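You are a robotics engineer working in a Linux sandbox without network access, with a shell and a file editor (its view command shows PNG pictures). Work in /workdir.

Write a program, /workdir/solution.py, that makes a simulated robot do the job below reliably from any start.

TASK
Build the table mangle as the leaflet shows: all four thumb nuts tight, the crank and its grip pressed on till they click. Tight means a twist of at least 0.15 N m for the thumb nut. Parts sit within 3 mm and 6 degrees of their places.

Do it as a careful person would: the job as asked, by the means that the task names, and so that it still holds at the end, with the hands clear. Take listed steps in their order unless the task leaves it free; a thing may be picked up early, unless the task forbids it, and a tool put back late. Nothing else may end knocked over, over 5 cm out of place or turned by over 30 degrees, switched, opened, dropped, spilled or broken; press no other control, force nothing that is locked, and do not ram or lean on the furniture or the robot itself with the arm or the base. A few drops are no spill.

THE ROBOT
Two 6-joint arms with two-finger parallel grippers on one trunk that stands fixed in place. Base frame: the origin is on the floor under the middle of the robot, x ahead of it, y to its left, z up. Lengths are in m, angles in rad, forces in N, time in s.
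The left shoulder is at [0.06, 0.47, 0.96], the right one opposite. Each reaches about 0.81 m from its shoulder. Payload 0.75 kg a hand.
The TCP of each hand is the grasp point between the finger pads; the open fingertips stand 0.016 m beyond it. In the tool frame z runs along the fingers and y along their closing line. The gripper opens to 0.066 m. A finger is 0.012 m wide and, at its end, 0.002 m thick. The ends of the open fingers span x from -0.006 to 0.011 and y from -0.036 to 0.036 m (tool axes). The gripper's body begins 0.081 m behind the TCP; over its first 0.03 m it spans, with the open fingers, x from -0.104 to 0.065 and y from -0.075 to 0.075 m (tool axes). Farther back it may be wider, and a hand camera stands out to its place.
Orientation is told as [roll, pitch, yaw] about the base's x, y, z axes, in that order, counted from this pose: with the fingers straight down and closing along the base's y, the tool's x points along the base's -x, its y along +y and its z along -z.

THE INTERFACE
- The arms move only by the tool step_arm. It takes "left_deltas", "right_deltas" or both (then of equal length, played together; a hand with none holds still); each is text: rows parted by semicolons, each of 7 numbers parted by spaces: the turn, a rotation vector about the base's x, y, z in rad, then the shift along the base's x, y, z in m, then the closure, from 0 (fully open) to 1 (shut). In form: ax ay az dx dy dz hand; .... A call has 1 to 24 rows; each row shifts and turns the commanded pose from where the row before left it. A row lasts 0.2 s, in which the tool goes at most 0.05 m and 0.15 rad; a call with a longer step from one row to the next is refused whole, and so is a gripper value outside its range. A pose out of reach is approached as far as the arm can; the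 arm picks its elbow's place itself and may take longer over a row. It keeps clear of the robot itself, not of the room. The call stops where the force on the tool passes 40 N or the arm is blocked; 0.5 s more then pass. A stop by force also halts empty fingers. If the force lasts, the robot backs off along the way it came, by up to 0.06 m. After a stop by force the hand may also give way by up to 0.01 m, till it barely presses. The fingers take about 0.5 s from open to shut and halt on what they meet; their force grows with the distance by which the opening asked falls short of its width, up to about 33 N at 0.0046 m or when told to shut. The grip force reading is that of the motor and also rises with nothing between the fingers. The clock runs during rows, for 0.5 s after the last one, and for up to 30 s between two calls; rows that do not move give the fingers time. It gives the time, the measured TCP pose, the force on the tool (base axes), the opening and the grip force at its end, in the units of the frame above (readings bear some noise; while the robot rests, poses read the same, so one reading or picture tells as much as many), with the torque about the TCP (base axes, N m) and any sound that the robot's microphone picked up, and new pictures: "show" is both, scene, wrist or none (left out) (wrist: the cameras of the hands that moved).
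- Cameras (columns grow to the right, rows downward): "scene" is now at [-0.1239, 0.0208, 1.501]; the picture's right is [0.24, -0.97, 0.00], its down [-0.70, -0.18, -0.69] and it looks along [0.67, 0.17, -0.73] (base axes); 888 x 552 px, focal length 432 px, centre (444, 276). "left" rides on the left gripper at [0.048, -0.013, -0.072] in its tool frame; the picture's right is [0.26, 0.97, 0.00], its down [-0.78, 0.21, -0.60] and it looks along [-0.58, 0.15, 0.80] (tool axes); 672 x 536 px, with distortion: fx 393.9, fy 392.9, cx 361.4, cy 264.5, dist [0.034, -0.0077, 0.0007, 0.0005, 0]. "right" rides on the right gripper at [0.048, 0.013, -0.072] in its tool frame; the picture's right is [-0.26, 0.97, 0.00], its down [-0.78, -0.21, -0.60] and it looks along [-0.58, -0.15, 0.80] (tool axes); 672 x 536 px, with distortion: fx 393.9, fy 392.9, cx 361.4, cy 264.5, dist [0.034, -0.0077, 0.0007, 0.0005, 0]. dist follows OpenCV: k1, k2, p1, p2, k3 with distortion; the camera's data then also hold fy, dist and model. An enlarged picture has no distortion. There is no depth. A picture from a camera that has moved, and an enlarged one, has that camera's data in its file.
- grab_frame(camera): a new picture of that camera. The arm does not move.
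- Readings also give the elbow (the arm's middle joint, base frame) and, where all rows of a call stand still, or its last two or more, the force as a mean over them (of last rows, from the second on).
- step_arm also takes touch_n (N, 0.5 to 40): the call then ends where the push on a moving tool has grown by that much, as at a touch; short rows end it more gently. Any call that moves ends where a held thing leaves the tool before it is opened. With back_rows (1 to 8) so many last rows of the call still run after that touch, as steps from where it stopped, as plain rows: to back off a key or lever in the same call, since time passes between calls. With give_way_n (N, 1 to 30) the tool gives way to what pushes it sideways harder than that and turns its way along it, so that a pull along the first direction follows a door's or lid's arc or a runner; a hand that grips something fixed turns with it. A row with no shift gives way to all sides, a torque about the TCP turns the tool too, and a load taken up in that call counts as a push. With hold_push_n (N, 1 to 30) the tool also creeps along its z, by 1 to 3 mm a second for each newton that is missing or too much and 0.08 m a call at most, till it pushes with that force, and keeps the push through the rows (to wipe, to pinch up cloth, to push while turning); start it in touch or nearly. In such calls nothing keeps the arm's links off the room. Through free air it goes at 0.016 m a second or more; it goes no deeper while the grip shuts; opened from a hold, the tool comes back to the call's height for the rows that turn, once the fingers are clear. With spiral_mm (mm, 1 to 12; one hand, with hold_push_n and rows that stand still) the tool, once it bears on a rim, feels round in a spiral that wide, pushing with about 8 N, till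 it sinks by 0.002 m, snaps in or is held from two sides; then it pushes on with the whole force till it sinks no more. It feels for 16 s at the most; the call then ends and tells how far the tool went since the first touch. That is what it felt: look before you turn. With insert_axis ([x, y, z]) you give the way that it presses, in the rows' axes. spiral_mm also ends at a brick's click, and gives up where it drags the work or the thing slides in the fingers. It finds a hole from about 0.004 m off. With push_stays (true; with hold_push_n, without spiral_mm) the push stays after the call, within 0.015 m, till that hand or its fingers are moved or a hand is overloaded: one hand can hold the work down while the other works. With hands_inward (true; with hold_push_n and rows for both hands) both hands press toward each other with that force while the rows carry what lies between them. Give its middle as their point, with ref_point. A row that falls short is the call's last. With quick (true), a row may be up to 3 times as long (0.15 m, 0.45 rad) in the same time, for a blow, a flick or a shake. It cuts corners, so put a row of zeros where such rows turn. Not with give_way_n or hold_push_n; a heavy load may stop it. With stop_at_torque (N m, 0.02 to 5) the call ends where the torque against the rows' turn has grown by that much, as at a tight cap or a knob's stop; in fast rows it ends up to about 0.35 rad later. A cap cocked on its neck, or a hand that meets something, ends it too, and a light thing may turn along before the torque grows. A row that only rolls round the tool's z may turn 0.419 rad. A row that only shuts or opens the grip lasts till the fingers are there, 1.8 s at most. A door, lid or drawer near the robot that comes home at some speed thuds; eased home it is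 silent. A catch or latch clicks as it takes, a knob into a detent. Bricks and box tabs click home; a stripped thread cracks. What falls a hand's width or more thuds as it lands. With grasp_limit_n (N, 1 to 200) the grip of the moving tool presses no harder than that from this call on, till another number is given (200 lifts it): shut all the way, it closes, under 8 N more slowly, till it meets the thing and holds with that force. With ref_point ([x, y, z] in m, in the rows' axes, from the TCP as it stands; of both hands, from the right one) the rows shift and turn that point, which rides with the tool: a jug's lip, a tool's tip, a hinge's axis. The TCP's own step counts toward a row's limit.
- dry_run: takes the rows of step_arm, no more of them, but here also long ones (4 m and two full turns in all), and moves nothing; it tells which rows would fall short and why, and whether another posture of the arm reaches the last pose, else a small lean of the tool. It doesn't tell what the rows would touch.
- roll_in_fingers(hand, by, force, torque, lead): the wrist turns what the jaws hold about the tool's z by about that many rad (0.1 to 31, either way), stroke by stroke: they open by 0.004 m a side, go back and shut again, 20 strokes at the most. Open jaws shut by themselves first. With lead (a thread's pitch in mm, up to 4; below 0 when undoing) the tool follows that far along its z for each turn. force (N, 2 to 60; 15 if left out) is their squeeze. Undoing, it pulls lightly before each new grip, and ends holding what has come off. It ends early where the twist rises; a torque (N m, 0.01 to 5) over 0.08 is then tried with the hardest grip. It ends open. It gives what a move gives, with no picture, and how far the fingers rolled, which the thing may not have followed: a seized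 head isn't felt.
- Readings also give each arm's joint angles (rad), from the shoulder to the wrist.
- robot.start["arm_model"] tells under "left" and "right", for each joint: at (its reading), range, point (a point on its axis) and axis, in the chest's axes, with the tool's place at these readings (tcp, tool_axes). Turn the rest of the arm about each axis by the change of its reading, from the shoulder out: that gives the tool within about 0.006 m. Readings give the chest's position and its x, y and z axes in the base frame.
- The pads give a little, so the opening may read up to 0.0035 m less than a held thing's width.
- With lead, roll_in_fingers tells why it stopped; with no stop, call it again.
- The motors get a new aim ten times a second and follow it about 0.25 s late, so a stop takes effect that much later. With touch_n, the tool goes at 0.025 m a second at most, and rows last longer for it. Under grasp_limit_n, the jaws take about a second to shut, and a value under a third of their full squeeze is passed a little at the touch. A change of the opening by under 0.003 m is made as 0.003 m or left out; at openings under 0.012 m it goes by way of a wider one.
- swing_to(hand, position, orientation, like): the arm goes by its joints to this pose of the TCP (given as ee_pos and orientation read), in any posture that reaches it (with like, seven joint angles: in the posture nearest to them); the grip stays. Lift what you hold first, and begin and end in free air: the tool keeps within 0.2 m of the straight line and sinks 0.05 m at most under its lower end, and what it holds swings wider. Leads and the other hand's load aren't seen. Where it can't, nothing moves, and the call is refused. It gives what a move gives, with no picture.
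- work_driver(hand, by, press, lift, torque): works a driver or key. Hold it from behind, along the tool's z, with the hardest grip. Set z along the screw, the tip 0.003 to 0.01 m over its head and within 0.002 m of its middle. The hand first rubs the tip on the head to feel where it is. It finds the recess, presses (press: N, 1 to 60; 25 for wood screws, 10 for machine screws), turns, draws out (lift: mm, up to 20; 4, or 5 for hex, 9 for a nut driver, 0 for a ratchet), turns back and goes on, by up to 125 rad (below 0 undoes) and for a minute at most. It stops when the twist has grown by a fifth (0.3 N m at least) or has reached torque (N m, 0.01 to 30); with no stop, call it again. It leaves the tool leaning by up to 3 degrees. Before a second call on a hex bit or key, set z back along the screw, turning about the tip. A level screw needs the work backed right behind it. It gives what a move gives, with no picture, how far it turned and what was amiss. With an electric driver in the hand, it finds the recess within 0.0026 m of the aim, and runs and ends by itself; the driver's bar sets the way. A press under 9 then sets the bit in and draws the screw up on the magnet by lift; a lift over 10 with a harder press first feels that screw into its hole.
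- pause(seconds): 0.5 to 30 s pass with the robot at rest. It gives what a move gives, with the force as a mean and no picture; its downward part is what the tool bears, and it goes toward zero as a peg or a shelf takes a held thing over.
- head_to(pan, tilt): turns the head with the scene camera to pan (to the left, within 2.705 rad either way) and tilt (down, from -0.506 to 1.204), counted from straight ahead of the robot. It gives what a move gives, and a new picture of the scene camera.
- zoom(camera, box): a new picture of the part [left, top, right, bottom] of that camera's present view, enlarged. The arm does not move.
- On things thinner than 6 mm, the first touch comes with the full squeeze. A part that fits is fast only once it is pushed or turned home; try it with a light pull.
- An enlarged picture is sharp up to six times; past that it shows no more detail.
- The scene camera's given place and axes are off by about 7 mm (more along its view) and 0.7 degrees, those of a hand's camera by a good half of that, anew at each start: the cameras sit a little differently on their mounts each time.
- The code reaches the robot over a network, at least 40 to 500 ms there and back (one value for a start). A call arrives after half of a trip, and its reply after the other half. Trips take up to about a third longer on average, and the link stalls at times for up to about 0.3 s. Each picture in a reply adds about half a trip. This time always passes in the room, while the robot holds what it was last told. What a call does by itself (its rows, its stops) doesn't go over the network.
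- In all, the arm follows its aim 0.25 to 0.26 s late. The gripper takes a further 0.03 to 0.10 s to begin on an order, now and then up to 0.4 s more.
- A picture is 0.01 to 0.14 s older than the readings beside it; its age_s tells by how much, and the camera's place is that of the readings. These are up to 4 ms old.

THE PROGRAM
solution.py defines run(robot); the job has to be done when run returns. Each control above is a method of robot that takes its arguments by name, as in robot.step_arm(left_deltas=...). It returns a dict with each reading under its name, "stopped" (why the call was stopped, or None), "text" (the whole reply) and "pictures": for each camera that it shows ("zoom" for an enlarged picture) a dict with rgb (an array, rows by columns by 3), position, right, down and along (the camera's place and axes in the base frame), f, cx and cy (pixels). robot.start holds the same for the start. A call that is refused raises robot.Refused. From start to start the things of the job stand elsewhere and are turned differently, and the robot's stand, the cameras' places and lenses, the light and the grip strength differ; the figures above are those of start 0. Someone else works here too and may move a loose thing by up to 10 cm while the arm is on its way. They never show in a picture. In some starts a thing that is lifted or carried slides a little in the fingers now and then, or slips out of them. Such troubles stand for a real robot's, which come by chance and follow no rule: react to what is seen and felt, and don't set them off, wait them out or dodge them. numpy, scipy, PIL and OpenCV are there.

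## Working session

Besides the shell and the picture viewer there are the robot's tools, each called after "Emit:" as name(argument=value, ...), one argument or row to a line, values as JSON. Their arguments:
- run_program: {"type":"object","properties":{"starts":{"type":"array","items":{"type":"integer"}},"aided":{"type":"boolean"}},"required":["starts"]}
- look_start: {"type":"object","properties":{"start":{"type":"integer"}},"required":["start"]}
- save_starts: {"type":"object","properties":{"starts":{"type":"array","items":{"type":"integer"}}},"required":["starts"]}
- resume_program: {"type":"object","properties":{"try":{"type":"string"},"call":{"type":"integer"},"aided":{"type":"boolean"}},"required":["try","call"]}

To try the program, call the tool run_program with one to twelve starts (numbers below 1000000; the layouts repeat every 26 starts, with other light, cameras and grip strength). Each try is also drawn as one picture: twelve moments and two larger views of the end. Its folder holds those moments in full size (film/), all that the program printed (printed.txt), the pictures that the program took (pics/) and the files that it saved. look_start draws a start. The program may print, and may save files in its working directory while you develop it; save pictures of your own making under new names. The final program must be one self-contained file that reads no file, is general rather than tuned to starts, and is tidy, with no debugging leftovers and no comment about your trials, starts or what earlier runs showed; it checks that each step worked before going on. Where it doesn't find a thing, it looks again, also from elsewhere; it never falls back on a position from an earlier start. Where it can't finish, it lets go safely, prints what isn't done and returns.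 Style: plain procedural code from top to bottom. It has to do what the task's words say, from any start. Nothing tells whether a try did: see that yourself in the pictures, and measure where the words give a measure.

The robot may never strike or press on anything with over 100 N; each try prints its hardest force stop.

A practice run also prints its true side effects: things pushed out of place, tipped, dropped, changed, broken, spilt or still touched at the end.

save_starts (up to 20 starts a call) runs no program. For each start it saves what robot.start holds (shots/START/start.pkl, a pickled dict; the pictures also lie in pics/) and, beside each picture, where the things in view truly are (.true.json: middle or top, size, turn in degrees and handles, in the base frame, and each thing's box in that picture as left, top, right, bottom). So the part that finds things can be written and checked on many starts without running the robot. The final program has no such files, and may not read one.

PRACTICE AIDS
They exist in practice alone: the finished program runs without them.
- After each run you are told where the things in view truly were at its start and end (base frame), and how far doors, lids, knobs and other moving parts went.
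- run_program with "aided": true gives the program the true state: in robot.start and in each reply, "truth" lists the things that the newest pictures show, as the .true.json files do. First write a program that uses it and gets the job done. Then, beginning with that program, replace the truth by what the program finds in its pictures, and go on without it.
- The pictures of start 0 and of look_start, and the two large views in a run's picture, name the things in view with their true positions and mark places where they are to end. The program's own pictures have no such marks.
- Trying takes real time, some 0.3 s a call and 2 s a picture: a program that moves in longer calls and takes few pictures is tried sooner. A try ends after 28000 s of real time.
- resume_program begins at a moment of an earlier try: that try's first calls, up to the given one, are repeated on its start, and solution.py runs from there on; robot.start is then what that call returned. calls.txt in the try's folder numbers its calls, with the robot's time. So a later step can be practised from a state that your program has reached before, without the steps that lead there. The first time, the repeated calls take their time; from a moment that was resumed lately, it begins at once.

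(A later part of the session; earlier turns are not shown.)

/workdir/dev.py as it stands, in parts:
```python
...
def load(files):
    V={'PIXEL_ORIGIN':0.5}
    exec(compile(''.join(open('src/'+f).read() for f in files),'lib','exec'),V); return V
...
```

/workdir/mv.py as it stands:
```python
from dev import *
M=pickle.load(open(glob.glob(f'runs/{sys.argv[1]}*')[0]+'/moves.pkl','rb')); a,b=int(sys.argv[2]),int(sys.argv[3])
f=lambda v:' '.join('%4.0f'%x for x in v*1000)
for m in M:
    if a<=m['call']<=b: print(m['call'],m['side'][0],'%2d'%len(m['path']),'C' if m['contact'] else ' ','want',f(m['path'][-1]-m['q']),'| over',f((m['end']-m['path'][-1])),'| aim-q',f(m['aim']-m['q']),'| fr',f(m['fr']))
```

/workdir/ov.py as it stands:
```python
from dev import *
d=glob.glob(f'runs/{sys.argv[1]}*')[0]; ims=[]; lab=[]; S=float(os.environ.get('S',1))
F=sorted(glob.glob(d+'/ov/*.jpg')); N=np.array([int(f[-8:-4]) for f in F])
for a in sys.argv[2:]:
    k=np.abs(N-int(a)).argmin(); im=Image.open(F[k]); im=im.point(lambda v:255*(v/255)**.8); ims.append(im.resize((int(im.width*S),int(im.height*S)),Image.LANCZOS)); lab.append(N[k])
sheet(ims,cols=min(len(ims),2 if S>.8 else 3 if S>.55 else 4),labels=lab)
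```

Emit:
run_program(
  starts=[2,1,4],
)

```text
start 2: the program ran to its end; ended at 141 s after 85 calls; force stops 0; side effects: mangle side0 is still touched; picture: runs/013_start2/film.png
truly, at the start (base frame, m): drip pan middle [0.468, -0.025, 0.76], turned -90.0 degrees; side frame middle [0.463, 0.455, 0.829], turned -90.0 degrees; lower bearing middle [0.371, 0.541, 0.761], turned 11.0 degrees; rubber buffer middle [0.386, -0.024, 0.759], turned -44.0 degrees; side frame middle [0.463, 0.53, 0.829], turned -90.0 degrees; lower bearing middle [0.423, 0.495, 0.761], turned -88.0 degrees; upper bearing middle [0.292, 0.488, 0.766], turned -59.0 degrees; rubber buffer middle [0.31, -0.097, 0.759], turned 132.0 degrees; drive roller middle [0.267, 0.19, 0.774], turned 0.0 degrees; top roller middle [0.337, 0.2, 0.774], turned 0.0 degrees; top bar middle [0.378, 0.38, 0.763], turned 0.0 degrees; thumb nut middle [0.321, -0.028, 0.757], turned -66.0 degrees; thumb nut middle [0.233, -0.12, 0.757], turned -113.0 degrees; thumb nut middle [0.275, 0.003, 0.757], turned -137.0 degrees; thumb nut middle [0.247, -0.062, 0.757], turned 174.0 degrees; crank middle [0.469, -0.147, 0.773], turned 180.0 degrees
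truly, at the end (base frame, m): drip pan middle [0.459, 0.197, 0.776], turned -90.0 degrees; side frame middle [0.463, 0.455, 0.85], turned -90.0 degrees; lower bearing middle [0.371, 0.541, 0.761], turned 11.0 degrees; upper bearing middle [0.549, 0.551, 0.76], turned 18.0 degrees; rubber buffer middle [0.386, -0.024, 0.759], turned -44.0 degrees; side frame middle [0.463, 0.53, 0.829], turned -90.0 degrees; lower bearing middle [0.423, 0.495, 0.761], turned -88.0 degrees; upper bearing middle [0.292, 0.488, 0.766], turned -59.0 degrees; rubber buffer middle [0.31, -0.097, 0.759], turned 132.0 degrees; drive roller middle [0.267, 0.19, 0.774], turned 0.0 degrees; top roller middle [0.337, 0.2, 0.774], turned 0.0 degrees; top bar middle [0.378, 0.38, 0.763], turned 0.0 degrees; thumb nut middle [0.321, -0.028, 0.757], turned -66.0 degrees; thumb nut middle [0.233, -0.12, 0.757], turned -113.0 degrees; thumb nut middle [0.275, 0.003, 0.757], turned -137.0 degrees; thumb nut middle [0.247, -0.062, 0.757], turned 174.0 degrees
Not done from 1 ('frame', -1)

start 1: the program ran to its end; ended at 757 s after 460 calls; force stops 0; side effects: mangle drive is still touched; picture: runs/013_start1/film.png
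truly, at the start (base frame, m): drip pan middle [0.468, -0.075, 0.76], turned -90.0 degrees; side frame middle [0.463, 0.405, 0.829], turned -90.0 degrees; lower bearing middle [0.242, 0.323, 0.761], turned -5.0 degrees; upper bearing middle [0.26, 0.409, 0.766], turned -110.0 degrees; rubber buffer middle [0.256, -0.12, 0.759], turned 33.0 degrees; side frame middle [0.463, 0.48, 0.829], turned -90.0 degrees; lower bearing middle [0.358, 0.48, 0.761], turned -90.0 degrees; upper bearing middle [0.312, 0.457, 0.766], turned 91.0 degrees; rubber buffer middle [0.232, -0.211, 0.759], turned 78.0 degrees; drive roller middle [0.267, 0.14, 0.774], turned 0.0 degrees; top roller middle [0.337, 0.15, 0.774], turned 0.0 degrees; top bar middle [0.378, 0.33, 0.763], turned 0.0 degrees; thumb nut middle [0.283, -0.02, 0.757], turned -90.0 degrees; thumb nut middle [0.242, -0.044, 0.757], turned -9.0 degrees; thumb nut middle [0.278, -0.167, 0.757], turned 64.0 degrees; thumb nut middle [0.324, -0.184, 0.757], turned 119.0 degrees
truly, at the end (base frame, m): drip pan middle [0.459, 0.148, 0.776], turned -90.0 degrees; side frame middle [0.458, 0.245, 0.845], turned -90.0 degrees; upper bearing middle [0.26, 0.409, 0.766], turned -110.0 degrees; rubber buffer middle [0.256, -0.12, 0.759], turned 33.0 degrees; side frame middle [0.458, 0.055, 0.845], turned -90.0 degrees; lower bearing middle [0.457, 0.055, 0.813], turned 90.0 degrees; upper bearing middle [0.312, 0.457, 0.766], turned 91.0 degrees; rubber buffer middle [0.232, -0.211, 0.759], turned 78.0 degrees; drive roller middle [0.459, 0.143, 0.921], turned 0.0 degrees; top roller middle [0.337, 0.15, 0.774], turned 0.0 degrees; top bar middle [0.378, 0.33, 0.763], turned 0.0 degrees; thumb nut middle [0.283, -0.02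, 0.757], turned -90.0 degrees; thumb nut middle [0.242, -0.044, 0.757], turned -9.0 degrees; thumb nut middle [0.278, -0.167, 0.757], turned 64.0 degrees; thumb nut middle [0.324, -0.184, 0.757], turned 119.0 degrees; crank middle [0.33, -0.099, 0.759], turned 127.0 degrees
Not done from 5 ('drive roller', 0)

start 4: the program ran to its end; ended at 626 s after 446 calls; force stops 1, the hardest at 40 N; side effects: none; picture: runs/013_start4/film.png
truly, at the start (base frame, m): drip pan middle [0.518, -0.075, 0.76], turned -90.0 degrees; side frame middle [0.513, 0.405, 0.829], turned -90.0 degrees; lower bearing middle [0.44, 0.431, 0.761], turned 107.0 degrees; upper bearing middle [0.343, 0.422, 0.766], turned 57.0 degrees; rubber buffer middle [0.426, -0.014, 0.759], turned 106.0 degrees; side frame middle [0.513, 0.48, 0.829], turned -90.0 degrees; lower bearing middle [0.285, 0.455, 0.761], turned -3.0 degrees; upper bearing middle [0.401, 0.495, 0.766], turned -171.0 degrees; rubber buffer middle [0.37, -0.204, 0.759], turned 8.0 degrees; drive roller middle [0.317, 0.14, 0.774], turned 0.0 degrees; top roller middle [0.387, 0.15, 0.774], turned 0.0 degrees; top bar middle [0.428, 0.33, 0.763], turned 0.0 degrees; thumb nut middle [0.404, -0.082, 0.757], turned -139.0 degrees; thumb nut middle [0.342, -0.091, 0.757], turned 160.0 degrees; thumb nut middle [0.31, -0.043, 0.757], turned 135.0 degrees; thumb nut middle [0.3, -0.179, 0.757], turned -92.0 degrees
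truly, at the end (base frame, m): drip pan middle [0.508, 0.152, 0.776], turned -90.0 degrees; side frame middle [0.508, 0.055, 0.845], turned -90.0 degrees; upper bearing middle [0.343, 0.422, 0.766], turned 57.0 degrees; rubber buffer middle [0.426, -0.014, 0.759], turned 106.0 degrees; side frame middle [0.508, 0.245, 0.845], turned -90.0 degrees; lower bearing middle [0.508, 0.055, 0.813], turned 90.0 degrees; upper bearing middle [0.401, 0.495, 0.766], turned -171.0 degrees; rubber buffer middle [0.37, -0.204, 0.759], turned 8.0 degrees; drive roller middle [0.508, 0.143, 0.826], turned 0.0 degrees; top roller middle [0.507, 0.151, 0.866], turned 0.0 degrees; top bar middle [0.428, 0.33, 0.763], turned 0.0 degrees; thumb nut middle [0.404, -0.082, 0.757], turned -139.0 degrees; thumb nut middle [0.342, -0.091, 0.757], turned 160.0 degrees; thumb nut middle [0.31, -0.043, 0.757], turned 135.0 degrees; thumb nut middle [0.3, -0.179, 0.757], turned -92.0 degrees; crank middle [0.505, -0.185, 0.759], turned -14.0 degrees
Not done from 7 ('upper bearing', -1)
```

```bash
cd /workdir; tail -n 22 runs/013_start2/log.txt | cut -c1-200; echo; grep -n "=== STEP\|END\|seated" runs/013_start1/log.txt runs/013_start4/log.txt | cut -c1-200
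```

```text
  70  117  === STEP 1 ('frame', -1) real 166 cpu 24
  70  117  plan frame [  5.  255.1   0.1] [ 0.  -0.   0.1] 0.0s left cost 0.0 n1 w16 z@pick [  0.   0. -10.] z@stop [ -0.   0. -10.] goal
  70  117  plan frame [  4.9 330.2   0.1] [ 0.   0.1 -0. ] 0.0s left cost 0.0 n1 w16 z@pick [ -0.   0. -10.] z@stop [ -0.   0. -10.] goal
  70  117  PICK
  71  119   fingers 66.0 -> 66.0 0.0
  72  125   move l 20 by [ 76.6 233.9  95.5] miss [ 4.4 -0.7  4.2] F [7.4, 0.0, 5.3] 
  72  125   CONFIRM
  73  125    look l 0.4s [ 1.2 -0.8 -0.2] [ 0.1 -0.5 -0.5]  | frame 0.67/262 [ 0.2 -0.   0. ] [-0. -0.  0.]
  73  125   confirm = True
  74  127   fingers 30.0 -> 30.0 0.0
  75  129   move l 6 by [ -4.6   2.9 -32.5] miss [-3.4 -1.1 -4.7] F [-0.8, -1.2, -3.1] 
  76  129   look l 0.2s [ 0.1 -0.2  0.2] [ 0.  -0.  -0.1]  | frame 0.73/415 [ 0. -0. -0.] [ 0. -0. -0.]
  79  134   settle [ 3.6  0.9  1.4 -0.  -0.3  0.1] -> 0.8 in 3
  80  134   look l 0.2s [ 0.1  0.3 -0.2] [ 0. -0.  0.]  | frame 0.72/384 [0. 0. 0.] [ 0. -0. -0.]
  81  136   move l 3 by [  0.5   0.3 -16.5] miss [-0.6 -0.2  0.2] F [-2.1, -0.1, -1.1] 
  82  136   look l 0.2s [-0.1 -0.1  0.1] [ 0. -0. -0.]  | frame 0.74/413 [-0. -0. -0.] [ 0.  0. -0.]
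  83  138   fingers 0.0 -> 15.6 33.2
  84  140   move l 8 by [ 0.1 -0.  45. ] miss [ 0.4 -0.4 -6.3] F [-3.0, -0.4, -6.8] 
  85  140   look l 0.7s [0.2 0.1 0. ] [-0.  0. -0.] | held 0.33/368 [ 2.4 -1.1  3.7] [-0.9 -1.3 -1.9]
  85  140  pick = True
  85  140  plan frame [  4.  254.7  35.2] [ 1.1 -0.7  2.2] 0.0s None
  85  140  END real 194 cpu 26

runs/013_start1/log.txt:46:  23   82  === STEP 0 ('drip pan', 0) real 110 cpu 32
runs/013_start1/log.txt:89:  82  163   seated True [ 0.4 -1.9 16.4] [-0.1 -0.  -0.2] seat [ 0.   0.  16.2] [0. 0. 0.]
runs/013_start1/log.txt:90:  82  163   seated True [ 0.4 -1.9 16.4] [-0.1 -0.  -0.2] seat [ 0.   0.  16.2] [0. 0. 0.]
runs/013_start1/log.txt:92:  82  163  === STEP 1 ('frame', -1) real 219 cpu 38
runs/013_start1/log.txt:136: 129  238   seated True [  0.1 -94.7  15.4] [0.2 0.1 0.1] seat [  0.  -95.   16.2] [0. 0. 0.]
runs/013_start1/log.txt:137: 129  238   seated True [  0.1 -94.7  15.4] [0.2 0.1 0.1] seat [  0.  -95.   16.2] [0. 0. 0.]
runs/013_start1/log.txt:139: 129  238  === STEP 2 ('frame', 1) real 316 cpu 42
runs/013_start1/log.txt:184: 167  292   seated True [-0.2 94.7 16.3] [-0.2 -0.1 -0.3] seat [ 0.  95.  16.2] [0. 0. 0.]
runs/013_start1/log.txt:185: 167  292   seated True [-0.2 94.7 16.3] [-0.2 -0.1 -0.3] seat [ 0.  95.  16.2] [0. 0. 0.]
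runs/013_start1/log.txt:187: 167  292  === STEP 3 ('lower bearing', -1) real 386 cpu 45
runs/013_start1/log.txt:232: 206  360   seated True [  0.6 -95.3  53.3] [-0.2 -0.1 -0.2] seat [  0.9 -95.2  52. ] [-0.2  0.1  0.1]
runs/013_start1/log.txt:233: 206  360   seated True [  0.6 -95.3  53.3] [-0.2 -0.1 -0.2] seat [  0.9 -95.2  52. ] [-0.2  0.1  0.1]
runs/013_start1/log.txt:235: 206  360  === STEP 4 ('lower bearing', 1) real 473 cpu 51
runs/013_start1/log.txt:276: 244  423   seated True [ 0.1 94.9 52.8] [-0.2 -0.2 -0.2] seat [-0.2 95.1 52.3] [-0.2 -0.1 -0.2]
runs/013_start1/log.txt:277: 244  423   seated True [ 0.1 94.9 52.8] [-0.2 -0.2 -0.2] seat [-0.2 95.1 52.3] [-0.2 -0.1 -0.2]
runs/013_start1/log.txt:279: 244  423  === STEP 5 ('drive roller', 0) real 550 cpu 57
runs/013_start1/log.txt:464: 460  757  END real 1132 cpu 86
runs/013_start4/log.txt:46:  24   81  === STEP 0 ('drip pan', 0) real 117 cpu 36
runs/013_start4/log.txt:94:  91  150   seated False [-1.5  2.3 16.3] [-0.6  0.1 -0.2] seat [ 0.   0.  16.2] [0. 0. 0.]
runs/013_start4/log.txt:95:  91  150   seated False [-1.5  2.3 16.3] [-0.6  0.1 -0.2] seat [ 0.   0.  16.2] [0. 0. 0.]
runs/013_start4/log.txt:138: 142  200   seated True [ 0.   1.6 16.3] [-0.2  0.2  0.3] seat [ 0.   0.  16.2] [0. 0. 0.]
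runs/013_start4/log.txt:139: 142  200   seated True [ 0.   1.6 16.3] [-0.2  0.2  0.3] seat [ 0.   0.  16.2] [0. 0. 0.]
runs/013_start4/log.txt:141: 142  200  === STEP 1 ('frame', -1) real 302 cpu 48
runs/013_start4/log.txt:185: 184  253   seated True [ -0.9 -94.3  14.4] [0.8 1.  0.2] seat [  0.  -95.   16.2] [0. 0. 0.]
runs/013_start4/log.txt:186: 184  253   seated True [ -0.9 -94.3  14.4] [0.8 1.  0.2] seat [  0.  -95.   16.2] [0. 0. 0.]
runs/013_start4/log.txt:188: 184  253  === STEP 2 ('frame', 1) real 374 cpu 52
runs/013_start4/log.txt:227: 217  296   seated True [-0.8 94.4 17.6] [-0.5  0.1 -0. ] seat [ 0.  95.  16.2] [0. 0. 0.]
runs/013_start4/log.txt:228: 217  296   seated True [-0.8 94.4 17.6] [-0.5  0.1 -0. ] seat [ 0.  95.  16.2] [0. 0. 0.]
runs/013_start4/log.txt:230: 217  296  === STEP 3 ('lower bearing', -1) real 429 cpu 54
runs/013_start4/log.txt:273: 260  363   seated True [  1.1 -94.6  52.1] [0.2 0.6 0.2] seat [  0.9 -95.   51.2] [-0.2  0.6 -0.1]
runs/013_start4/log.txt:274: 260  363   seated True [  1.1 -94.6  52.1] [0.2 0.6 0.2] seat [  0.9 -95.   51.2] [-0.2  0.6 -0.1]
runs/013_start4/log.txt:276: 260  363  === STEP 4 ('lower bearing', 1) real 518 cpu 61
runs/013_start4/log.txt:323: 313  437   seated True [-0.3 94.5 53.3] [-0.2  0.3  0. ] seat [-0.5 94.8 52.5] [-0.2  0.3 -0.1]
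runs/013_start4/log.txt:324: 313  437   seated True [-0.3 94.5 53.3] [-0.2  0.3  0. ] seat [-0.5 94.8 52.5] [-0.2  0.3 -0.1]
runs/013_start4/log.txt:326: 313  437  === STEP 5 ('drive roller', 0) real 604 cpu 67
runs/013_start4/log.txt:427: 410  565   seated True [-0.4  0.5 74.5] [0.1 0.  0.9] seat [ 0.2  0.1 76.1] [0.  0.  0.1]
runs/013_start4/log.txt:428: 410  565   seated True [-0.4  0.5 74.5] [0.1 0.  0.9] seat [ 0.2  0.1 76.1] [0.  0.  0.1]
runs/013_start4/log.txt:430: 410  565  === STEP 6 ('top roller', 0) real 830 cpu 80
runs/013_start4/log.txt:493: 444  614   seated True [  0.    0.8 117.3] [ 0.5 -0.1 -0.3] seat [  0.3  -0.2 116.1] [0.  0.  0.2]
runs/013_start4/log.txt:494: 444  614   seated True [  0.    0.8 117.3] [ 0.5 -0.1 -0.3] seat [  0.3  -0.2 116.1] [0.  0.  0.2]
runs/013_start4/log.txt:496: 444  614  === STEP 7 ('upper bearing', -1) real 897 cpu 86
runs/013_start4/log.txt:502: 446  626  END real 908 cpu 88
```

```bash
cd /workdir && sed -n 279,345p runs/013_start1/log.txt | cut -c1-230; tail -n 7 runs/013_start4/log.txt | cut -c1-230; S=.7 python ov.py 013_start2 82 85
```

```text
 244  423  === STEP 5 ('drive roller', 0) real 550 cpu 57
 244  423  plan drive roller [-191.8    0.    23.5] [ 0.1 -0.  -0.1] 0.2s left cost 0.0 n1 w40 z@pick [  0.  -2. -10.] z@stop [  0.  -2. -10.] goal
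 244  423  PICK
 245  425   fingers 66.0 -> 66.0 0.0
 247  432   move l 22 by [-189.4  -88.9  -81.1] miss [2.4 2.8 7.4] F [2.5, -3.3, -0.2] 
 247  432   CONFIRM
 248  432    look l 0.3s [-2.  -1.   0.6] [-0.6  0.1 -0.3]  | drive rol 0.80/169 [ 0.  -0.1  0. ] [0.  0.  0.1]
 248  432   confirm = True
 249  434   fingers 54.0 -> 54.0 0.0
 250  437   move l 7 by [ -0.5  -7.5 -36.7] miss [-2.6  1.  -0.7] F [-2.0, 1.1, -0.5] 
 251  437   look l 0.2s [-0.2 -1.3  0.2] [-0.5  0.1 -0.2]  | drive rol 0.83/188 [ 0.  -0.1  0.1] [ 0.1  0.  -0. ]
 256  446   settle [ 2.7  0.2  0.1  0.1 -0.1  0.1] -> 0.7 in 5
 257  448   move l 3 by [  0.3  -2.2 -15.2] miss [-2.4  1.6 -1.5] F [-4.6, 5.1, -2.2] 
 258  448   look l 0.2s [-0.3  0.3 -0.2] [ 0.2  0.1 -0. ]  | drive rol 0.84/192 [ 0. -0.  0.] [0. 0. 0.]
 259  450   settle [ 2.8 -2.3  2.  -0.3 -0.2  0.1] -> 0.6 in 1
 260  450   look l 0.2s [-0.1 -0.1  0. ] [-0.1  0.   0. ]  | drive rol 0.84/189 [-0.   0.   0.1] [ 0.  0. -0.]
 261  452   fingers 0.0 -> 39.4 33.6
 262  455   move l 8 by [ 0.1  0.  45. ] miss [-0.7  2.4 -4.1] F [-1.4, 0.5, -6.0] 
 263  455   look l 0.4s [ 0.3 -0.4  0.1] [-0.  0.  0.] | held 0.80/189 [0.2 0.  0.1] [-0.1 -0.  -0. ]
 263  455  pick = True
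 263  455  plan drive roller [-191.8    2.5   64.4] [ 0.8  0.3 -0.3] 0.1s left cost 0.0 n1 w40 z@pick [ -0.  -2. -10.] z@stop [  0.  -2. -10.] goal
 263  455  FIT_PART
 264  461   move l 15 by [192.6  -1.8 125.8] miss [ 3.3 -3.7 -4.1] F [11.6, -7.7, 0.3] 
 265  461   look l 0.3s [ 2.2  0.8 -0.4] [ 0.3 -0.1  0.3] | held 0.78/189 [ 0.3 -0.  -0.1] [ 0.2 -0.1  0. ] | frame 0.60/44 [ 0. -0.  0.] [0.  0.1 0. ] | frame 0.00/0 [-0.  0.  0.] [0. 0. 0.]
 265  461   LINE_UP
 266  463    move l 2 by [-6.3  1.4 -7.8] miss [-0.6  1.7 -8.3] F [11.3, -5.8, -4.9] 
 267  463    look l 0.3s [0.4 0.3 0.1] [ 0.1  0.2 -0. ] | held 0.76/189 [ 0.2 -0.  -0.1] [ 0.1 -0.1 -0. ] | frame 0.69/124 [-0.  0.  0.] [-0.1  0.1  0. ] | frame 0.00/0 [-0.  0.  0.] [0. 0. 0.]
 269  466    look l 0.2s [ 0.1 -0.1  0. ] [-0.  0.  0.] | held 0.76/188 [ 0.2  0.  -0. ] [ 0.1 -0.1 -0. ] | frame 0.66/108 [0. 0. 0.] [-0.  0.  0.] | frame 0.00/0 [-0.  0.  0.] [0. 0. 0.]
 270  468    settle [-0.8  1.7 -0.3  0.1 -0.1  0.2] -> 0.7 in 1
 271  468    look l 0.2s [-0.1 -0.1  0.1] [-0.1  0.  -0. ] | held 0.76/189 [ 0.1 -0.  -0. ] [ 0.1 -0.  -0. ] | frame 0.66/114 [ 0.1 -0.  -0. ] [-0.  0.  0.] | frame 0.00/0 [-0.  0.  0.] [0. 0. 0.]
 271  468   line_up = True
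 271  468   SLIDE_IN
 272  470    move l 4 by [ 0.1  0.5 -9. ] miss [-0.6 -0.5  3. ] F [5.9, -3.7, -2.8] C
 274  472    look l 0.2s [ 0.1  0.1 -0.2] [0.1 0.  0. ] | held 0.77/190 [ 0.1  0.  -0. ] [ 0. -0.  0.] | frame 0.71/133 [-0. -0.  0.] [-0.1  0.  -0. ] | frame 0.00/0 [-0.  0.  0.] [0. 0. 0.]
 275  474    move l 3 by [ 0.5 -0.  -5.9] miss [-0.1  0.6  4.9] F [-5.4, 3.5, -7.1] C
 277  475    look l 0.2s [0.1 0.  0.2] [ 0. -0. -0.] | held 0.76/190 [ 0.1  0.  -0. ] [-0.1  0.   0. ] | frame 0.72/143 [-0.  -0.  -0.1] [-0.1  0.  -0. ] | frame 0.00/0 [-0.  0.  0.] [0. 0. 0.]
 278  480    move l 12 by [  0.5  -0.7 -58.1] miss [-0.5  3.4  6.9] F [-7.9, 7.2, -8.6] C
 280  480    look l 0.3s [-0.2 -0.6  0.2] [0.1 0.1 0.1] | held 0.52/190 [-0.  0. -0.] [ 0.1  0.  -0. ] | frame 0.83/187 [-0.2  0.1  0.1] [ 0.   0.1 -0.1] | frame 0.00/0 [-0.  0.  0.] [0. 0. 0.]
 281  483    move l 3 by [ 0.6 -3.6 -9.5] miss [-1.1  1.4  7.1] F [8.6, -6.6, -3.0] C
 283  484    look l 0.2s [-0.1 -0.1  0.4] [ 0.  -0.1 -0.1] | held 0.53/190 [-0. -0.  0.] [ 0.1  0.  -0. ] | frame 0.86/151 [-0.   0.1  0.2] [ 0. -0.  0.] | frame 0.00/0 [-0.  0.  0.] [0. 0. 0.]
 284  487    move l 2 by [ 0.6 -2.4 -9.2] miss [0.2 1.5 9.1] F [8.2, -4.6, -3.8] C
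 286  488    look l 0.2s [ 0.2 -0.5 -0.1] [0.1 0.1 0. ] | held 0.55/189 [-0.1  0.  -0. ] [0.1 0.  0. ] | frame 0.84/141 [-0.1  0.1  0. ] [-0. -0.  0.] | frame 0.00/0 [-0.  0.  0.] [0. 0. 0.]
 287  491    move l 6 by [  0.7  -1.4 -29.7] miss [-0.6  0.2 12. ] F [0.6, 0.4, -2.8] C
 289  492    look l 0.5s [-0.3 -0.6  0.5] [ 0.1  0.  -0.1] | held 0.37/187 [-0.2  0.1 -0. ] [-1.1  0.1 -0.1] | frame 0.81/136 [-0.2  0.   0. ] [-0.1  0.   0. ] | frame 0.00/0 [-0.  0.  0.] [0. 0. 0.]
 290  495    move l 4 by [  1.1  -0.1 -15.3] miss [-0.8  0.4 14.8] F [-6.3, 4.2, -3.3] C
 292  496    look l 0.6s [0.1 0.  0.2] [ 0. -0. -0.] | held 0.37/186 [-0.2  0.   0. ] [-0.9  0.1  0. ] | frame 0.84/137 [-0.1 -0.   0. ] [-0. -0. -0.] | frame 0.00/0 [-0.  0.  0.] [0. 0. 0.]
 293  499    move l 4 by [  1.2  -0.8 -17.9] miss [ 0.1 -0.7 17.5] F [-1.3, 0.8, 1.6] C
 295  500    look l 0.7s [0.  0.7 0. ] [ 0.  -0.1 -0. ] | held 0.38/187 [-0.2 -0.  -0. ] [-0.8  0.1  0. ] | frame 0.82/141 [-0.1 -0.1 -0. ] [ 0.  0. -0.] | frame 0.00/0 [-0.  0.  0.] [0. 0. 0.]
 295  500   slide_in = False
 296  507   move l 19 by [-0.1  0.1 90.4] miss [0.7 0.4 1.5] F [8.0, -5.2, -5.7] 
 297  507   look l 0.7s [ 0.9  1.2 -0.3] [-0.   0.2  0.1] | held 0.36/186 [-0.2 -0.  -0. ] [-0.6  0.1  0. ] | frame 0.62/77 [-0.  -0.1  0.1] [0. 0. 0.] | frame 0.00/0 [-0.  0.  0.] [0. 0. 0.]
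 297  507   LINE_UP
 298  509    move l 2 by [-0.4 -2.5 -1.3] miss [-0.9  0.3  5.4] F [-15.5, 9.2, -10.5] 
 299  509    look l 0.7s [ 0.5 -0.3 -0.2] [-0.  -0.1  0.2] | held 0.38/187 [-0.1  0.   0.1] [ 0.2  0.  -0.1] | frame 0.68/100 [-0.1 -0.   0. ] [ 0. -0.  0.] | frame 0.00/0 [-0.  0.  0.] [0. 0. 0.]
 300  513    move l 3 by [  0.1  -0.4 -14.7] miss [ 0.6  1.6 -0.8] F [4.6, -3.1, -4.8] 
 301  513    look l 0.6s [ 0.   0.1 -0. ] [-0. -0. -0.] | held 0.41/187 [-0.1  0.  -0.1] [-0.  0. -0.] | frame 0.74/140 [-0. -0. -0.] [ 0.  0. -0.] | frame 0.00/0 [-0.  0.  0.] [0. 0. 0.]
 304  518    settle [-0.3 -1.   0.4  0.1  0.2 -0.7] -> 0.5 in 3
 305  518    look l 0.5s [ 0.7  0.3 -0.2] [0.  0.3 0. ] | held 0.40/187 [-0.  0.  0.] [ 0.  0. -0.] | frame 0.71/138 [-0.3 -0.1  0.1] [ 0.  -0.2 -0.1] | frame 0.00/0 [-0.  0.  0.] [0. 0. 0.]
 305  518   line_up = True
 305  518   SLIDE_IN
 306  522    move l 4 by [-0.8 -0.5 -8.7] miss [ 1.4 -0.5  3.7] F [-14.6, 11.2, -9.8] C
 308  522    look l 0.5s [-0.2 -0.1  0. ] [ 0.1  0.  -0.1] | held 0.39/187 [-0. -0.  0.] [-0.  0. -0.] | frame 0.76/152 [-0.   0.1 -0.1] [-0. -0. -0.] | frame 0.00/0 [-0.  0.  0.] [0. 0. 0.]
 309  526    move l 3 by [-1.5  0.3 -6.3] miss [ 1.  -0.8  1.9] F [-8.1, 7.7, -8.8] C
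 311  526    look l 0.6s [ 0.9 -0.2 -0.1] [0.1 0.2 0. ] | held 0.39/187 [-0.1  0.  -0. ] [ 0.  0. -0.] | frame 0.72/161 [-0.3  0.1  0.1] [-0.  -0.2 -0.1] | frame 0.00/0 [-0.  0.  0.] [0. 0. 0.]
 312  531    move l 12 by [ -1.4   0.9 -56.4] miss [ 1.1 -0.4  5.4] F [9.3, -4.9, -2.8] C
 314  532    look l 0.3s [-0.4  0.3  0.8] [0.3 0.1 0. ] | held 0.44/187 [0. 0. 0.] [-0.  0.  0.] | frame 0.73/200 [0.1 0.1 0.5] [ 0.1 -0.3  0.1] | frame 0.00/0 [-0.  0.  0.] [0. 0. 0.]
 315  535    move l 2 by [-0.5  0.7 -8.8] miss [ 2.1 -2.1  5.6] F [8.9, -5.4, -2.5] C
 444  614  === STEP 7 ('upper bearing', -1) real 897 cpu 86
 444  614  plan upper bearing [-165.4  271.8   -0.2] [  0.1  -0.5 -33.2] 1.4s None
 444  614  plan upper bearing [-106.8  345.2    0.3] [  0.4   0.5 -81.1] 1.1s None
 445  622   TEXT step_arm stops so far: 1, the hardest at 40 N
 446  626   TEXT step_arm stops so far: 1, the hardest at 40 N
 446  626  move l 34 by [-318.2  517.9  131.1] miss [-1.1 -2.3 15.9] F [-2.3, -3.7, -3.1] 
 446  626  END real 908 cpu 88
```

View /workdir/pics/m.png

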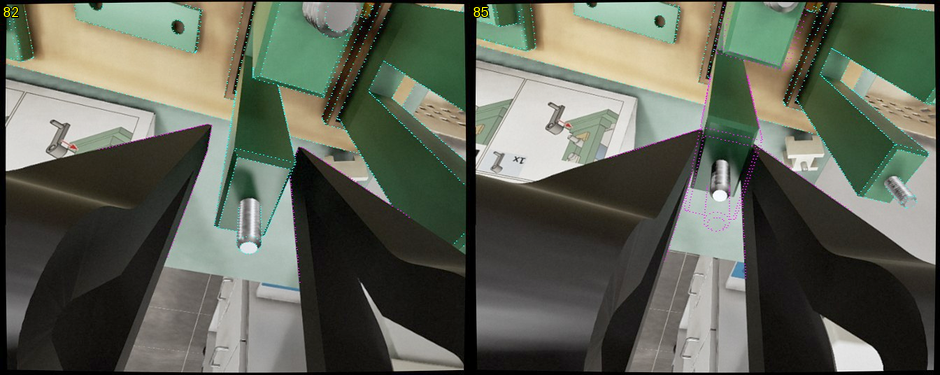

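```bash
cd /workdir && S=.7 python ov.py 013_start1 277 280 289 297 314 400; grep -n "STOPPED\|TEXT" runs/013_start*/log.txt | cut -c1-260 | awk -F'TEXT' '!s[$2]++' | head; grep -n -B8 -A3 "STOPPED" runs/013_start4/log.txt | cut -c1-200
```

```text
runs/013_start4/log.txt:377: 378  526    STOPPED step_arm stopped in row 22 (left hand): the force on the tool passed its limit at 40 N (the readings are from after the stop); the commanded pose is now the measured one
runs/013_start4/log.txt:378: 378  526    TEXT step_arm stops so far: 1, the hardest at 40 N
369- 368  510    look l 0.3s [-0.5 -0.8  0. ] [-0.2  0.  -0.1] | held 0.74/193 [ 0.1  0.  -0.1] [ 0. -0.  0.] | frame 0.53/112 [-0.1  0.1  0. ] [ 0. -0.  0.] | frame 0.00/0 [0. 0. 0.] [0. 0. 0.]
370- 369  512    move l 5 by [  1.7  -6.4 -21.9] miss [-0.8  1.1 11.5] F [6.2, -3.7, 0.1] C
371- 371  513    look l 0.6s [-0.3 -0.5 -0.2] [-0.   0.1 -0. ] | held 0.39/193 [-0. -0. -0.] [ 0.  0. -0.] | frame 0.77/106 [-0.2  0.2  0.1] [-0.  0.  0.] | frame 0.00/0 [0. 0. 0.] [0. 0. 0.]
372- 372  516    move l 3 by [  1.3  -1.7 -14.3] miss [-0.9  0.9 14.2] F [-18.9, 12.6, -3.3] C
373- 374  516    look l 0.5s [0.1 0.4 0.1] [0. 0. 0.] | held 0.39/194 [-0.  0. -0.] [-0.  0. -0.] | frame 0.77/99 [-0.1 -0.1  0. ] [-0.  0.  0.] | frame 0.00/0 [0. 0. 0.] [0. 0. 0.]
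374- 375  519    move l 4 by [  1.1  -1.3 -17.3] miss [-0.8 -1.2 17. ] F [-6.9, 3.6, 3.3] C
375- 377  520    look l 0.5s [-0.   0.   0.2] [-0. -0. -0.] | held 0.37/194 [-0. -0. -0.] [ 0.  0. -0.] | frame 0.78/100 [-0.  0.  0.] [-0. -0.  0.] | frame 0.00/0 [0. 0. 0.] [0. 0. 0.]
376- 377  520   slide_in = False
377: 378  526    STOPPED step_arm stopped in row 22 (left hand): the force on the tool passed its limit at 40 N (the readings are from after the stop); the commanded pose is now the measured one
378- 378  526    TEXT step_arm stops so far: 1, the hardest at 40 N
379- 378  526   move l 19 by [-0.   0.  91.5] miss [ -0.4   0.7 -29.3] F [10.0, -5.7, 1.2] 
380- 379  526   look l 0.6s [ 1.8  1.2 -0.3] [0.2 0.  0.4] | held 0.39/194 [ 0. -0.  0.] [ 0.1 -0.   0.1] | frame 0.65/174 [-0.2 -0.   0. ] [-0.  -0.   0.1] | frame 0.00/0 [0. 0. 0.] [0. 0. 0.]
```

View /workdir/pics/m.png

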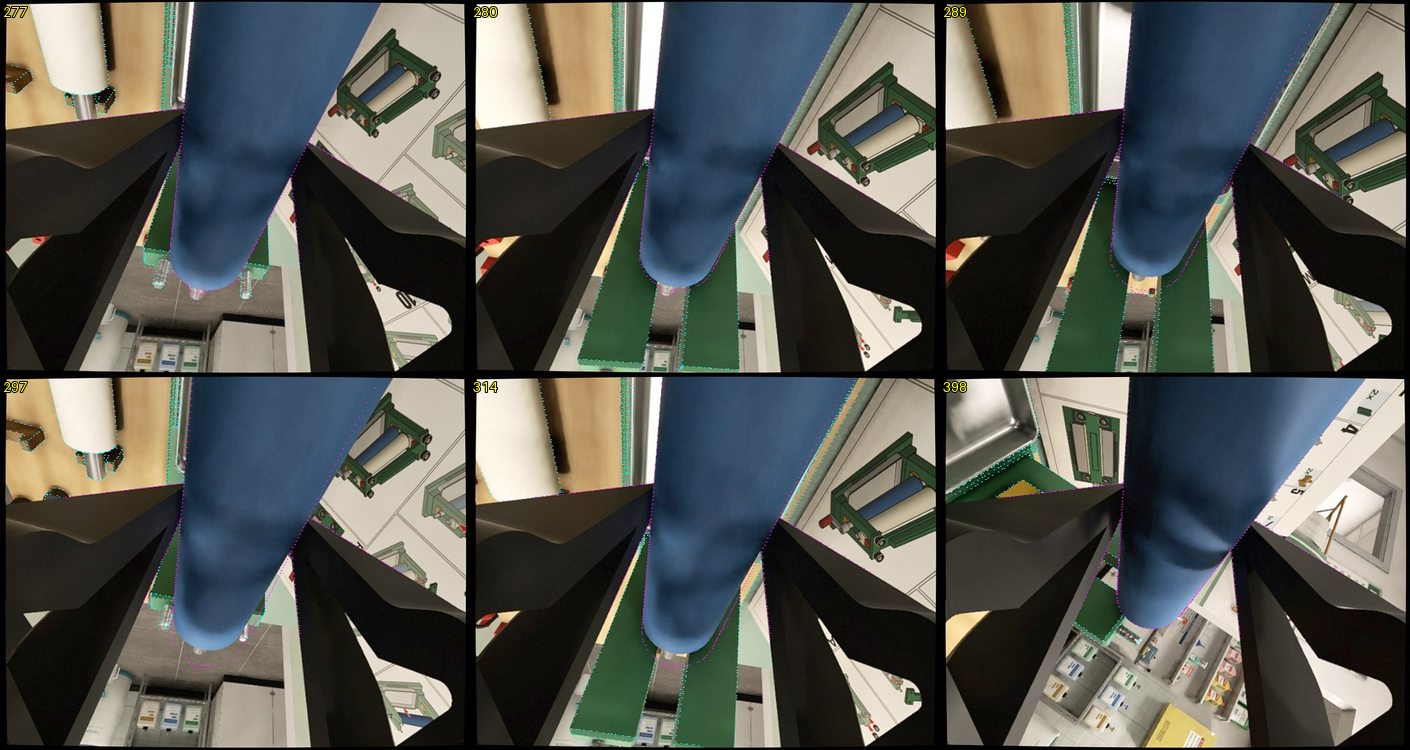

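```bash
cd /workdir && python mv.py 013_start4 143 262 | cut -c1-150
```

```text
144 l 20   want -490 -524  641  -98 -397 1161 | over   21   -5  -18  -48   38   57 | aim-q    2    0   -1   -1   -3    2 | fr    2   22    6    2    2
147 l  6   want  -36   74   31   52 -154  -87 | over   -1    8  -11   -4    2   -2 | aim-q    0    0    0   -2    0    0 | fr    2   19    6    2    2
149 l  1   want    0   -4    0  -12   13   12 | over    0    3    1   12   -4   -6 | aim-q    0    0    0    0    0    0 | fr    2   19    7    3    2
150 l  1   want    0    0    0   -9    2    7 | over    2   -2    2   -6   -4    7 | aim-q    0    0    0    1    0    0 | fr    2   19    7    4    2
151 l  3   want   -5   40   -0    5  -49   -2 | over    3   -7    4   -5    9    0 | aim-q   -2    2   -2    0    0    0 | fr    2   19    7    4    2
153 l  1   want    0    8    0  -10  -13   10 | over   -2   -1    1   -1   -8    0 | aim-q    0    0    0   -1    0    0 | fr    2   20    7    4    3
154 l  1   want    0    0    0    5    7   -1 | over    0    0   -1    2    2   -4 | aim-q    0    0    0    0    0    0 | fr    2   20    7    4    3
157 l  8   want    0  -87  -55   14  142  -16 | over    0   21   -1    4    3    5 | aim-q    0    0    1    0    2   -2 | fr    2   20    7    4    3
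159 l 16   want  689  559 -1014 -200  566  702 | over    2   15  -16  -26   13    5 | aim-q    0    0    0    0    0    0 | fr    2   21    7    4    
161 l  3   want   -2   -8   52   48  -55  -13 | over    2   10    9   -2  -13    3 | aim-q    0    0    0    0    0    0 | fr    2   26    7    4    3
163 l  1   want   -4  -12   22    5  -20   -2 | over   -1   -6    6    2   -1   -2 | aim-q    0    0    0    0    0    0 | fr    2   27    6    4    2
165 l  1   want    0    0    0    1   -3   -3 | over    0    0   -2    4    1   -4 | aim-q    0    0    0    0    0    0 | fr    2   27    6    4    2
166 l  1   want    0    0    0   -4    0    4 | over    0    0    0   -1    6    3 | aim-q    0    0    0    0    0    0 | fr    2   27    6    4    2
167 l  1   want    0    3    0    2   -7   -3 | over    0   -3    2    0    5    3 | aim-q    0    0    0    0   -6    0 | fr    2   27    6    4    2
168 l  1   want    0    0    0    0   -6   -1 | over    0    0    0   -4   -5    1 | aim-q    0    0    0    0    0    0 | fr    2   27    6    4    2
169 l  1   want    0    0    0    3    5    0 | over    0    0    4   -3   -5    0 | aim-q    0    0    0    4    0    0 | fr    2   27    6    4    2
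171 l  4 C want    1   10   13   -4  -20    7 | over    4   -6    6   -6    3    7 | aim-q    0    0   -4   -1   -0    0 | fr    2   27    6    4    3
174 l  4 C want   -3   19   26    1  -51    4 | over    2  -12    9   -1    4    3 | aim-q    0    0    4    0   -9    0 | fr    2   27    6    4    3
177 l  2 C want   -0   20  -10   -1   -7   -0 | over    1  -10    8   -3    4    6 | aim-q    0    0    3    0   -3    2 | fr    2   27    6    4    3
182 l  3   want    6  -21    1    1   22    0 | over    1  -10  -10   -6    8    5 | aim-q    0    0    0    2   -3    0 | fr    2   27    6    4    3
183 l  3   want   16  -53  -10    3   65   -0 | over    0    7   -6   -1    5   -5 | aim-q    0    0    0    0    0    0 | fr    2   26    6    4    3
187 l 23   want -924 -364  559  310   50 -1023 | over  -11  -13   -4   33   26  -11 | aim-q    0    1    0   -2    0    0 | fr    2   26    6    4    
190 l  7   want   15   46   54  -47 -141   33 | over    3   -1   -4   -6    4    4 | aim-q   -1    0    1    1    0    0 | fr    2   23    6    4    3
192 l  1   want    0    5    0    0    4    1 | over    0   -1    0    0    1   -3 | aim-q    0    0    0    0    0    0 | fr    2   23    6    3    3
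193 l  1   want    0    0    0   -1   -4    1 | over    0    0    0    0   -1   -1 | aim-q    0    0    0    0    0    0 | fr    2   23    6    3    3
194 l  3   want   -3   19   30    8  -53   -7 | over   -1    2    5    4   -9    0 | aim-q    0    0    0    0    0   -0 | fr    2   23    6    3    3
196 l  1   want    0   -4    0   -4    2    2 | over    0    2   -3   -5    7   -0 | aim-q    0    0    0    0    0    0 | fr    2   23    6    3    3
197 l  1   want    0    0    0    3   -2    0 | over    0    0    0    1   -1    4 | aim-q    0    0    0    0    0    0 | fr    2   23    6    2    2
199 l  8   want    0  -59  -72   -3  130    7 | over    2    5    4    3   -2    3 | aim-q    0    0    2    0   -1   -4 | fr    2   23    6    2    2
201 l 10   want  512  134 -277  -24  119  517 | over   -1   14  -11  -18    6   -4 | aim-q   -2    0    0    0    0    0 | fr    2   23    6    2    2
203 l  3   want    5    8   24   30  -24   -5 | over    6   -3    2   -1   -0    9 | aim-q    0    0    0    0    0    0 | fr    2   25    6    2    2
205 l  2   want   -5   11   14    0  -24   -6 | over   -0    1   -0    2    0    0 | aim-q    0    0    0    0    0    0 | fr    2   25    6    3    2
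207 l  4 C want   -2   12    9    1  -17   -2 | over    2   -3    7   -1   -4    1 | aim-q    0    0    0    0    0    0 | fr    2   25    6    3    2
210 l  4 C want   -1   21   18    1  -38   -1 | over    1   -7    3   -1    1    1 | aim-q    0    0    0    0    0    0 | fr    2   25    6    3    2
215 l  3   want    0  -13  -19   -0   33    1 | over   -0  -15   -1   -5    3   -1 | aim-q    0    0   -1    2    5    0 | fr    2   25    6    3    2
216 l  3   want    1  -30  -65   -1   94    4 | over    0    8   -7   -1    4    6 | aim-q    0    0    0    0    0   -0 | fr    2   24    6    2    2
219 l 21   want -977 -245 1157  630 -447    6 | over   18  -55   18  -17    2   54 | aim-q    0    2    0    0    0    0 | fr    2   24    6    2    2
222 l  6   want   14  127    9  119 -132 -121 | over   -0   -5   -6  -14    8    7 | aim-q    0    0    2    0    0    0 | fr    2   18    6    2    2
224 l  1   want   -2    9    0    0   -4    2 | over   -5   -2    0    3   -1   -4 | aim-q    0    0    0    0    0    0 | fr    2   18    6    2    2
225 l  1   want    7    0    0   -6    0    6 | over   -6    0    0    8    0   -6 | aim-q    0    0    0   -3    0    0 | fr    1   18    6    2    2
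226 l  1   want    6    0    0   -6    0    6 | over    6    0    0   -4   -4    5 | aim-q    0    0    0    0    0   -1 | fr    2   18    6    3    2
227 l  3   want   22   48   17   80  -56  -63 | over    3    2    1    3   -3    0 | aim-q    0    0    0    0    4    0 | fr    2   18    6    3    2
229 l  1   want   -7    0    0   -3    4   -2 | over    3    0    0   -2   -4   -1 | aim-q    0    0    0    0    0    0 | fr    2   17    6    3    2
230 l  1   want   -5    0    0    6    4   -2 | over    0    0    2   -1    1    2 | aim-q    0    0    0    0   -0    0 | fr    2   17    6    2    2
232 l  8   want   -0 -183   -1 -129  134  180 | over   -7    6    1    3    1   -6 | aim-q    0    1   -2    1    0   -4 | fr    2   17    6    2    2
236 l 55   want 1352  591 -1613 -1184  408 -2653 | over   -6   46  -54   -1   46  -22 | aim-q    7    0    1    0    0    0 | fr    2   18    6    3  
238 l  3   want    3  -59  116   50 -118   -4 | over    0    4   11    2   -5    7 | aim-q    0    0    0    0    0    0 | fr    2   26    6    3    2
240 l  1   want   -3  -15   37    1  -41   -2 | over   -0   -1    3    4   -1   -3 | aim-q    0    0    0    0    0    0 | fr    2   26    5    3    2
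242 l  1   want    0   -2    0   -2   -2    3 | over    0    2   -3    1    4    0 | aim-q    0    0    0    0    0    0 | fr    2   26    5    3    2
243 l  1   want    0    0    0    3    0   -2 | over    0    0   -2    4    5   -8 | aim-q    0    0    0    0    0    0 | fr    2   26    5    3    2
244 l  1   want    0    0    0   -5   -4    6 | over    0   -2    0   -4    1    1 | aim-q    0    0    0    0   -5    0 | fr    2   26    5    2    2
245 l  1   want    0    0    0    3    0    0 | over    0    0    0   -1    0    0 | aim-q    0    0    0    0    0    0 | fr    2   26    5    2    2
247 l  5 C want   -2   -7   48   -3  -53   16 | over   -2    5    4   -1   -5    7 | aim-q    0    0    0    0    0    0 | fr    2   26    5    2    2
250 l  6 C want    1   22   51  -22  -72   38 | over    1   -7    3   -1    7   10 | aim-q    0    1   -6   -2    3   -1 | fr    2   26    5    2    2
253 l  6 C want    1   34   43  -28  -73   34 | over   -1  -13   22  -11   -9   13 | aim-q   -2    0   -3    3    5  -10 | fr    2   26    5    2    2
258 l  3   want    9  -27   14    3   16    1 | over    2   -8   19   -7   -7   11 | aim-q    0    1  -19    7   10  -10 | fr    2   26    5    2    2
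259 l  3   want   26  -71   27    9   50    1 | over    2    3  -11   -2    4    3 | aim-q    0    0    0    0    0    0 | fr    2   26    5    2    3
```

```bash
cd /workdir && ls runs/013_start4 | head -30; sed -n '1,3p;147,150p' runs/013_start4/calls.txt | cut -c1-500; cat dev.py; python - <<'E'
import pickle,glob
for s in (0,1,2,3,4,5,6,7):
    st=pickle.load(open(f'/workdir/shots/{s}/start.pkl','rb'))
    print(s,st['left_ee_pos'],st['left_orientation'],st['right_ee_pos'],st['right_orientation'])
E
```

```text
calls.txt
ck_0024_s00.pkl
ck_0142_s01.pkl
ck_0184_s02.pkl
ck_0217_s03.pkl
ck_0260_s04.pkl
ck_0313_s05.pkl
ck_0410_s06.pkl
ck_0444_s07.pkl
ck_0446_end.pkl
film
film.png
log.txt
moves.pkl
ov
pics
printed.txt
solution.py
1 4.4 s step_arm
2 8.8 s step_arm
3 12.5 s step_arm
147 211.8 s step_arm
148 211.8 s grab_frame
149 213.4 s step_arm
150 214.8 s step_arm
import json,glob,pickle,sys,os
import numpy as np
from PIL import Image,ImageDraw
np.set_printoptions(precision=2,suppress=True,linewidth=200)
def load(files):
    V={'PIXEL_ORIGIN':0.5}
    exec(compile(''.join(open('src/'+f).read() for f in files),'lib','exec'),V); return V
def picture(f):
    p=json.load(open(f[:-4]+'.json')); p['rgb']=np.asarray(Image.open(f).convert('RGB')); return p
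def overlay(V,view,group,others=(),s=1,crop=None,gap=3,col=(0,255,255)):
    im=Image.fromarray(view['rgb']); 
    pts=V['visible_edges'](view,group,others,gap)[0]; uv=V['project'](view,pts)[0]
    if crop=='auto' and len(uv): crop=(*(uv.min(0)-20).astype(int),*(uv.max(0)+20).astype(int))
    if crop is not None and crop!='auto': im=im.crop(crop); uv=uv-crop[:2]
    if s>20: s=s/max(im.size)
    im=im.resize((int(im.width*s),int(im.height*s)),Image.BICUBIC); d=ImageDraw.Draw(im)
    for u,v in (uv+.5)*s-.5: d.rectangle((u,v,u+0.9,v+0.9),fill=col)
    return im
def sheet(ims,out='pics/m.png',cols=3,labels=None):
    w=max(i.width for i in ims); h=max(i.height for i in ims)
    W=Image.new('RGB',(cols*w,h*((len(ims)+cols-1)//cols)))
    for k,i in enumerate(ims):
        i=i.copy()
        if labels: ImageDraw.Draw(i).text((3,3),str(labels[k]),fill=(255,255,0),font_size=14,stroke_width=1,stroke_fill=(0,0,0))
        W.paste(i,(k%cols*w,k//cols*h))
    W.save(out)
0 [0.2748, 0.0918, 1.0732] [0.01, 0.007, -0.002] [0.3624, -0.2089, 1.0285] [-0.007, 0.007, 0.004]
1 [0.2801, 0.0744, 1.0622] [0.01, 0.007, -0.002] [0.4308, -0.3399, 1.0166] [-0.003, 0.007, 0.0]
2 [0.3417, 0.0921, 0.9946] [0.012, 0.009, -0.002] [0.3042, -0.182, 1.085] [-0.009, 0.005, 0.0]
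3 [0.3712, 0.1933, 1.0342] [0.01, 0.009, -0.002] [0.3774, -0.1798, 0.9977] [-0.009, 0.009, 0.002]
4 [0.347, 0.0702, 1.0264] [0.012, 0.007, -0.002] [0.3333, -0.2534, 1.0727] [-0.007, 0.007, -0.001]
5 [0.3201, 0.1506, 1.047] [0.009, 0.007, 0.0] [0.3235, -0.1436, 1.0131] [-0.007, 0.006, 0.002]
6 [0.3017, 0.1864, 1.0945] [0.009, 0.007, 0.0] [0.2816, -0.0696, 1.0668] [-0.011, 0.007, 0.002]
7 [0.2765, 0.0876, 1.0836] [0.012, 0.007, 0.0] [0.3033, -0.1832, 1.0886] [-0.007, 0.006, 0.002]
```

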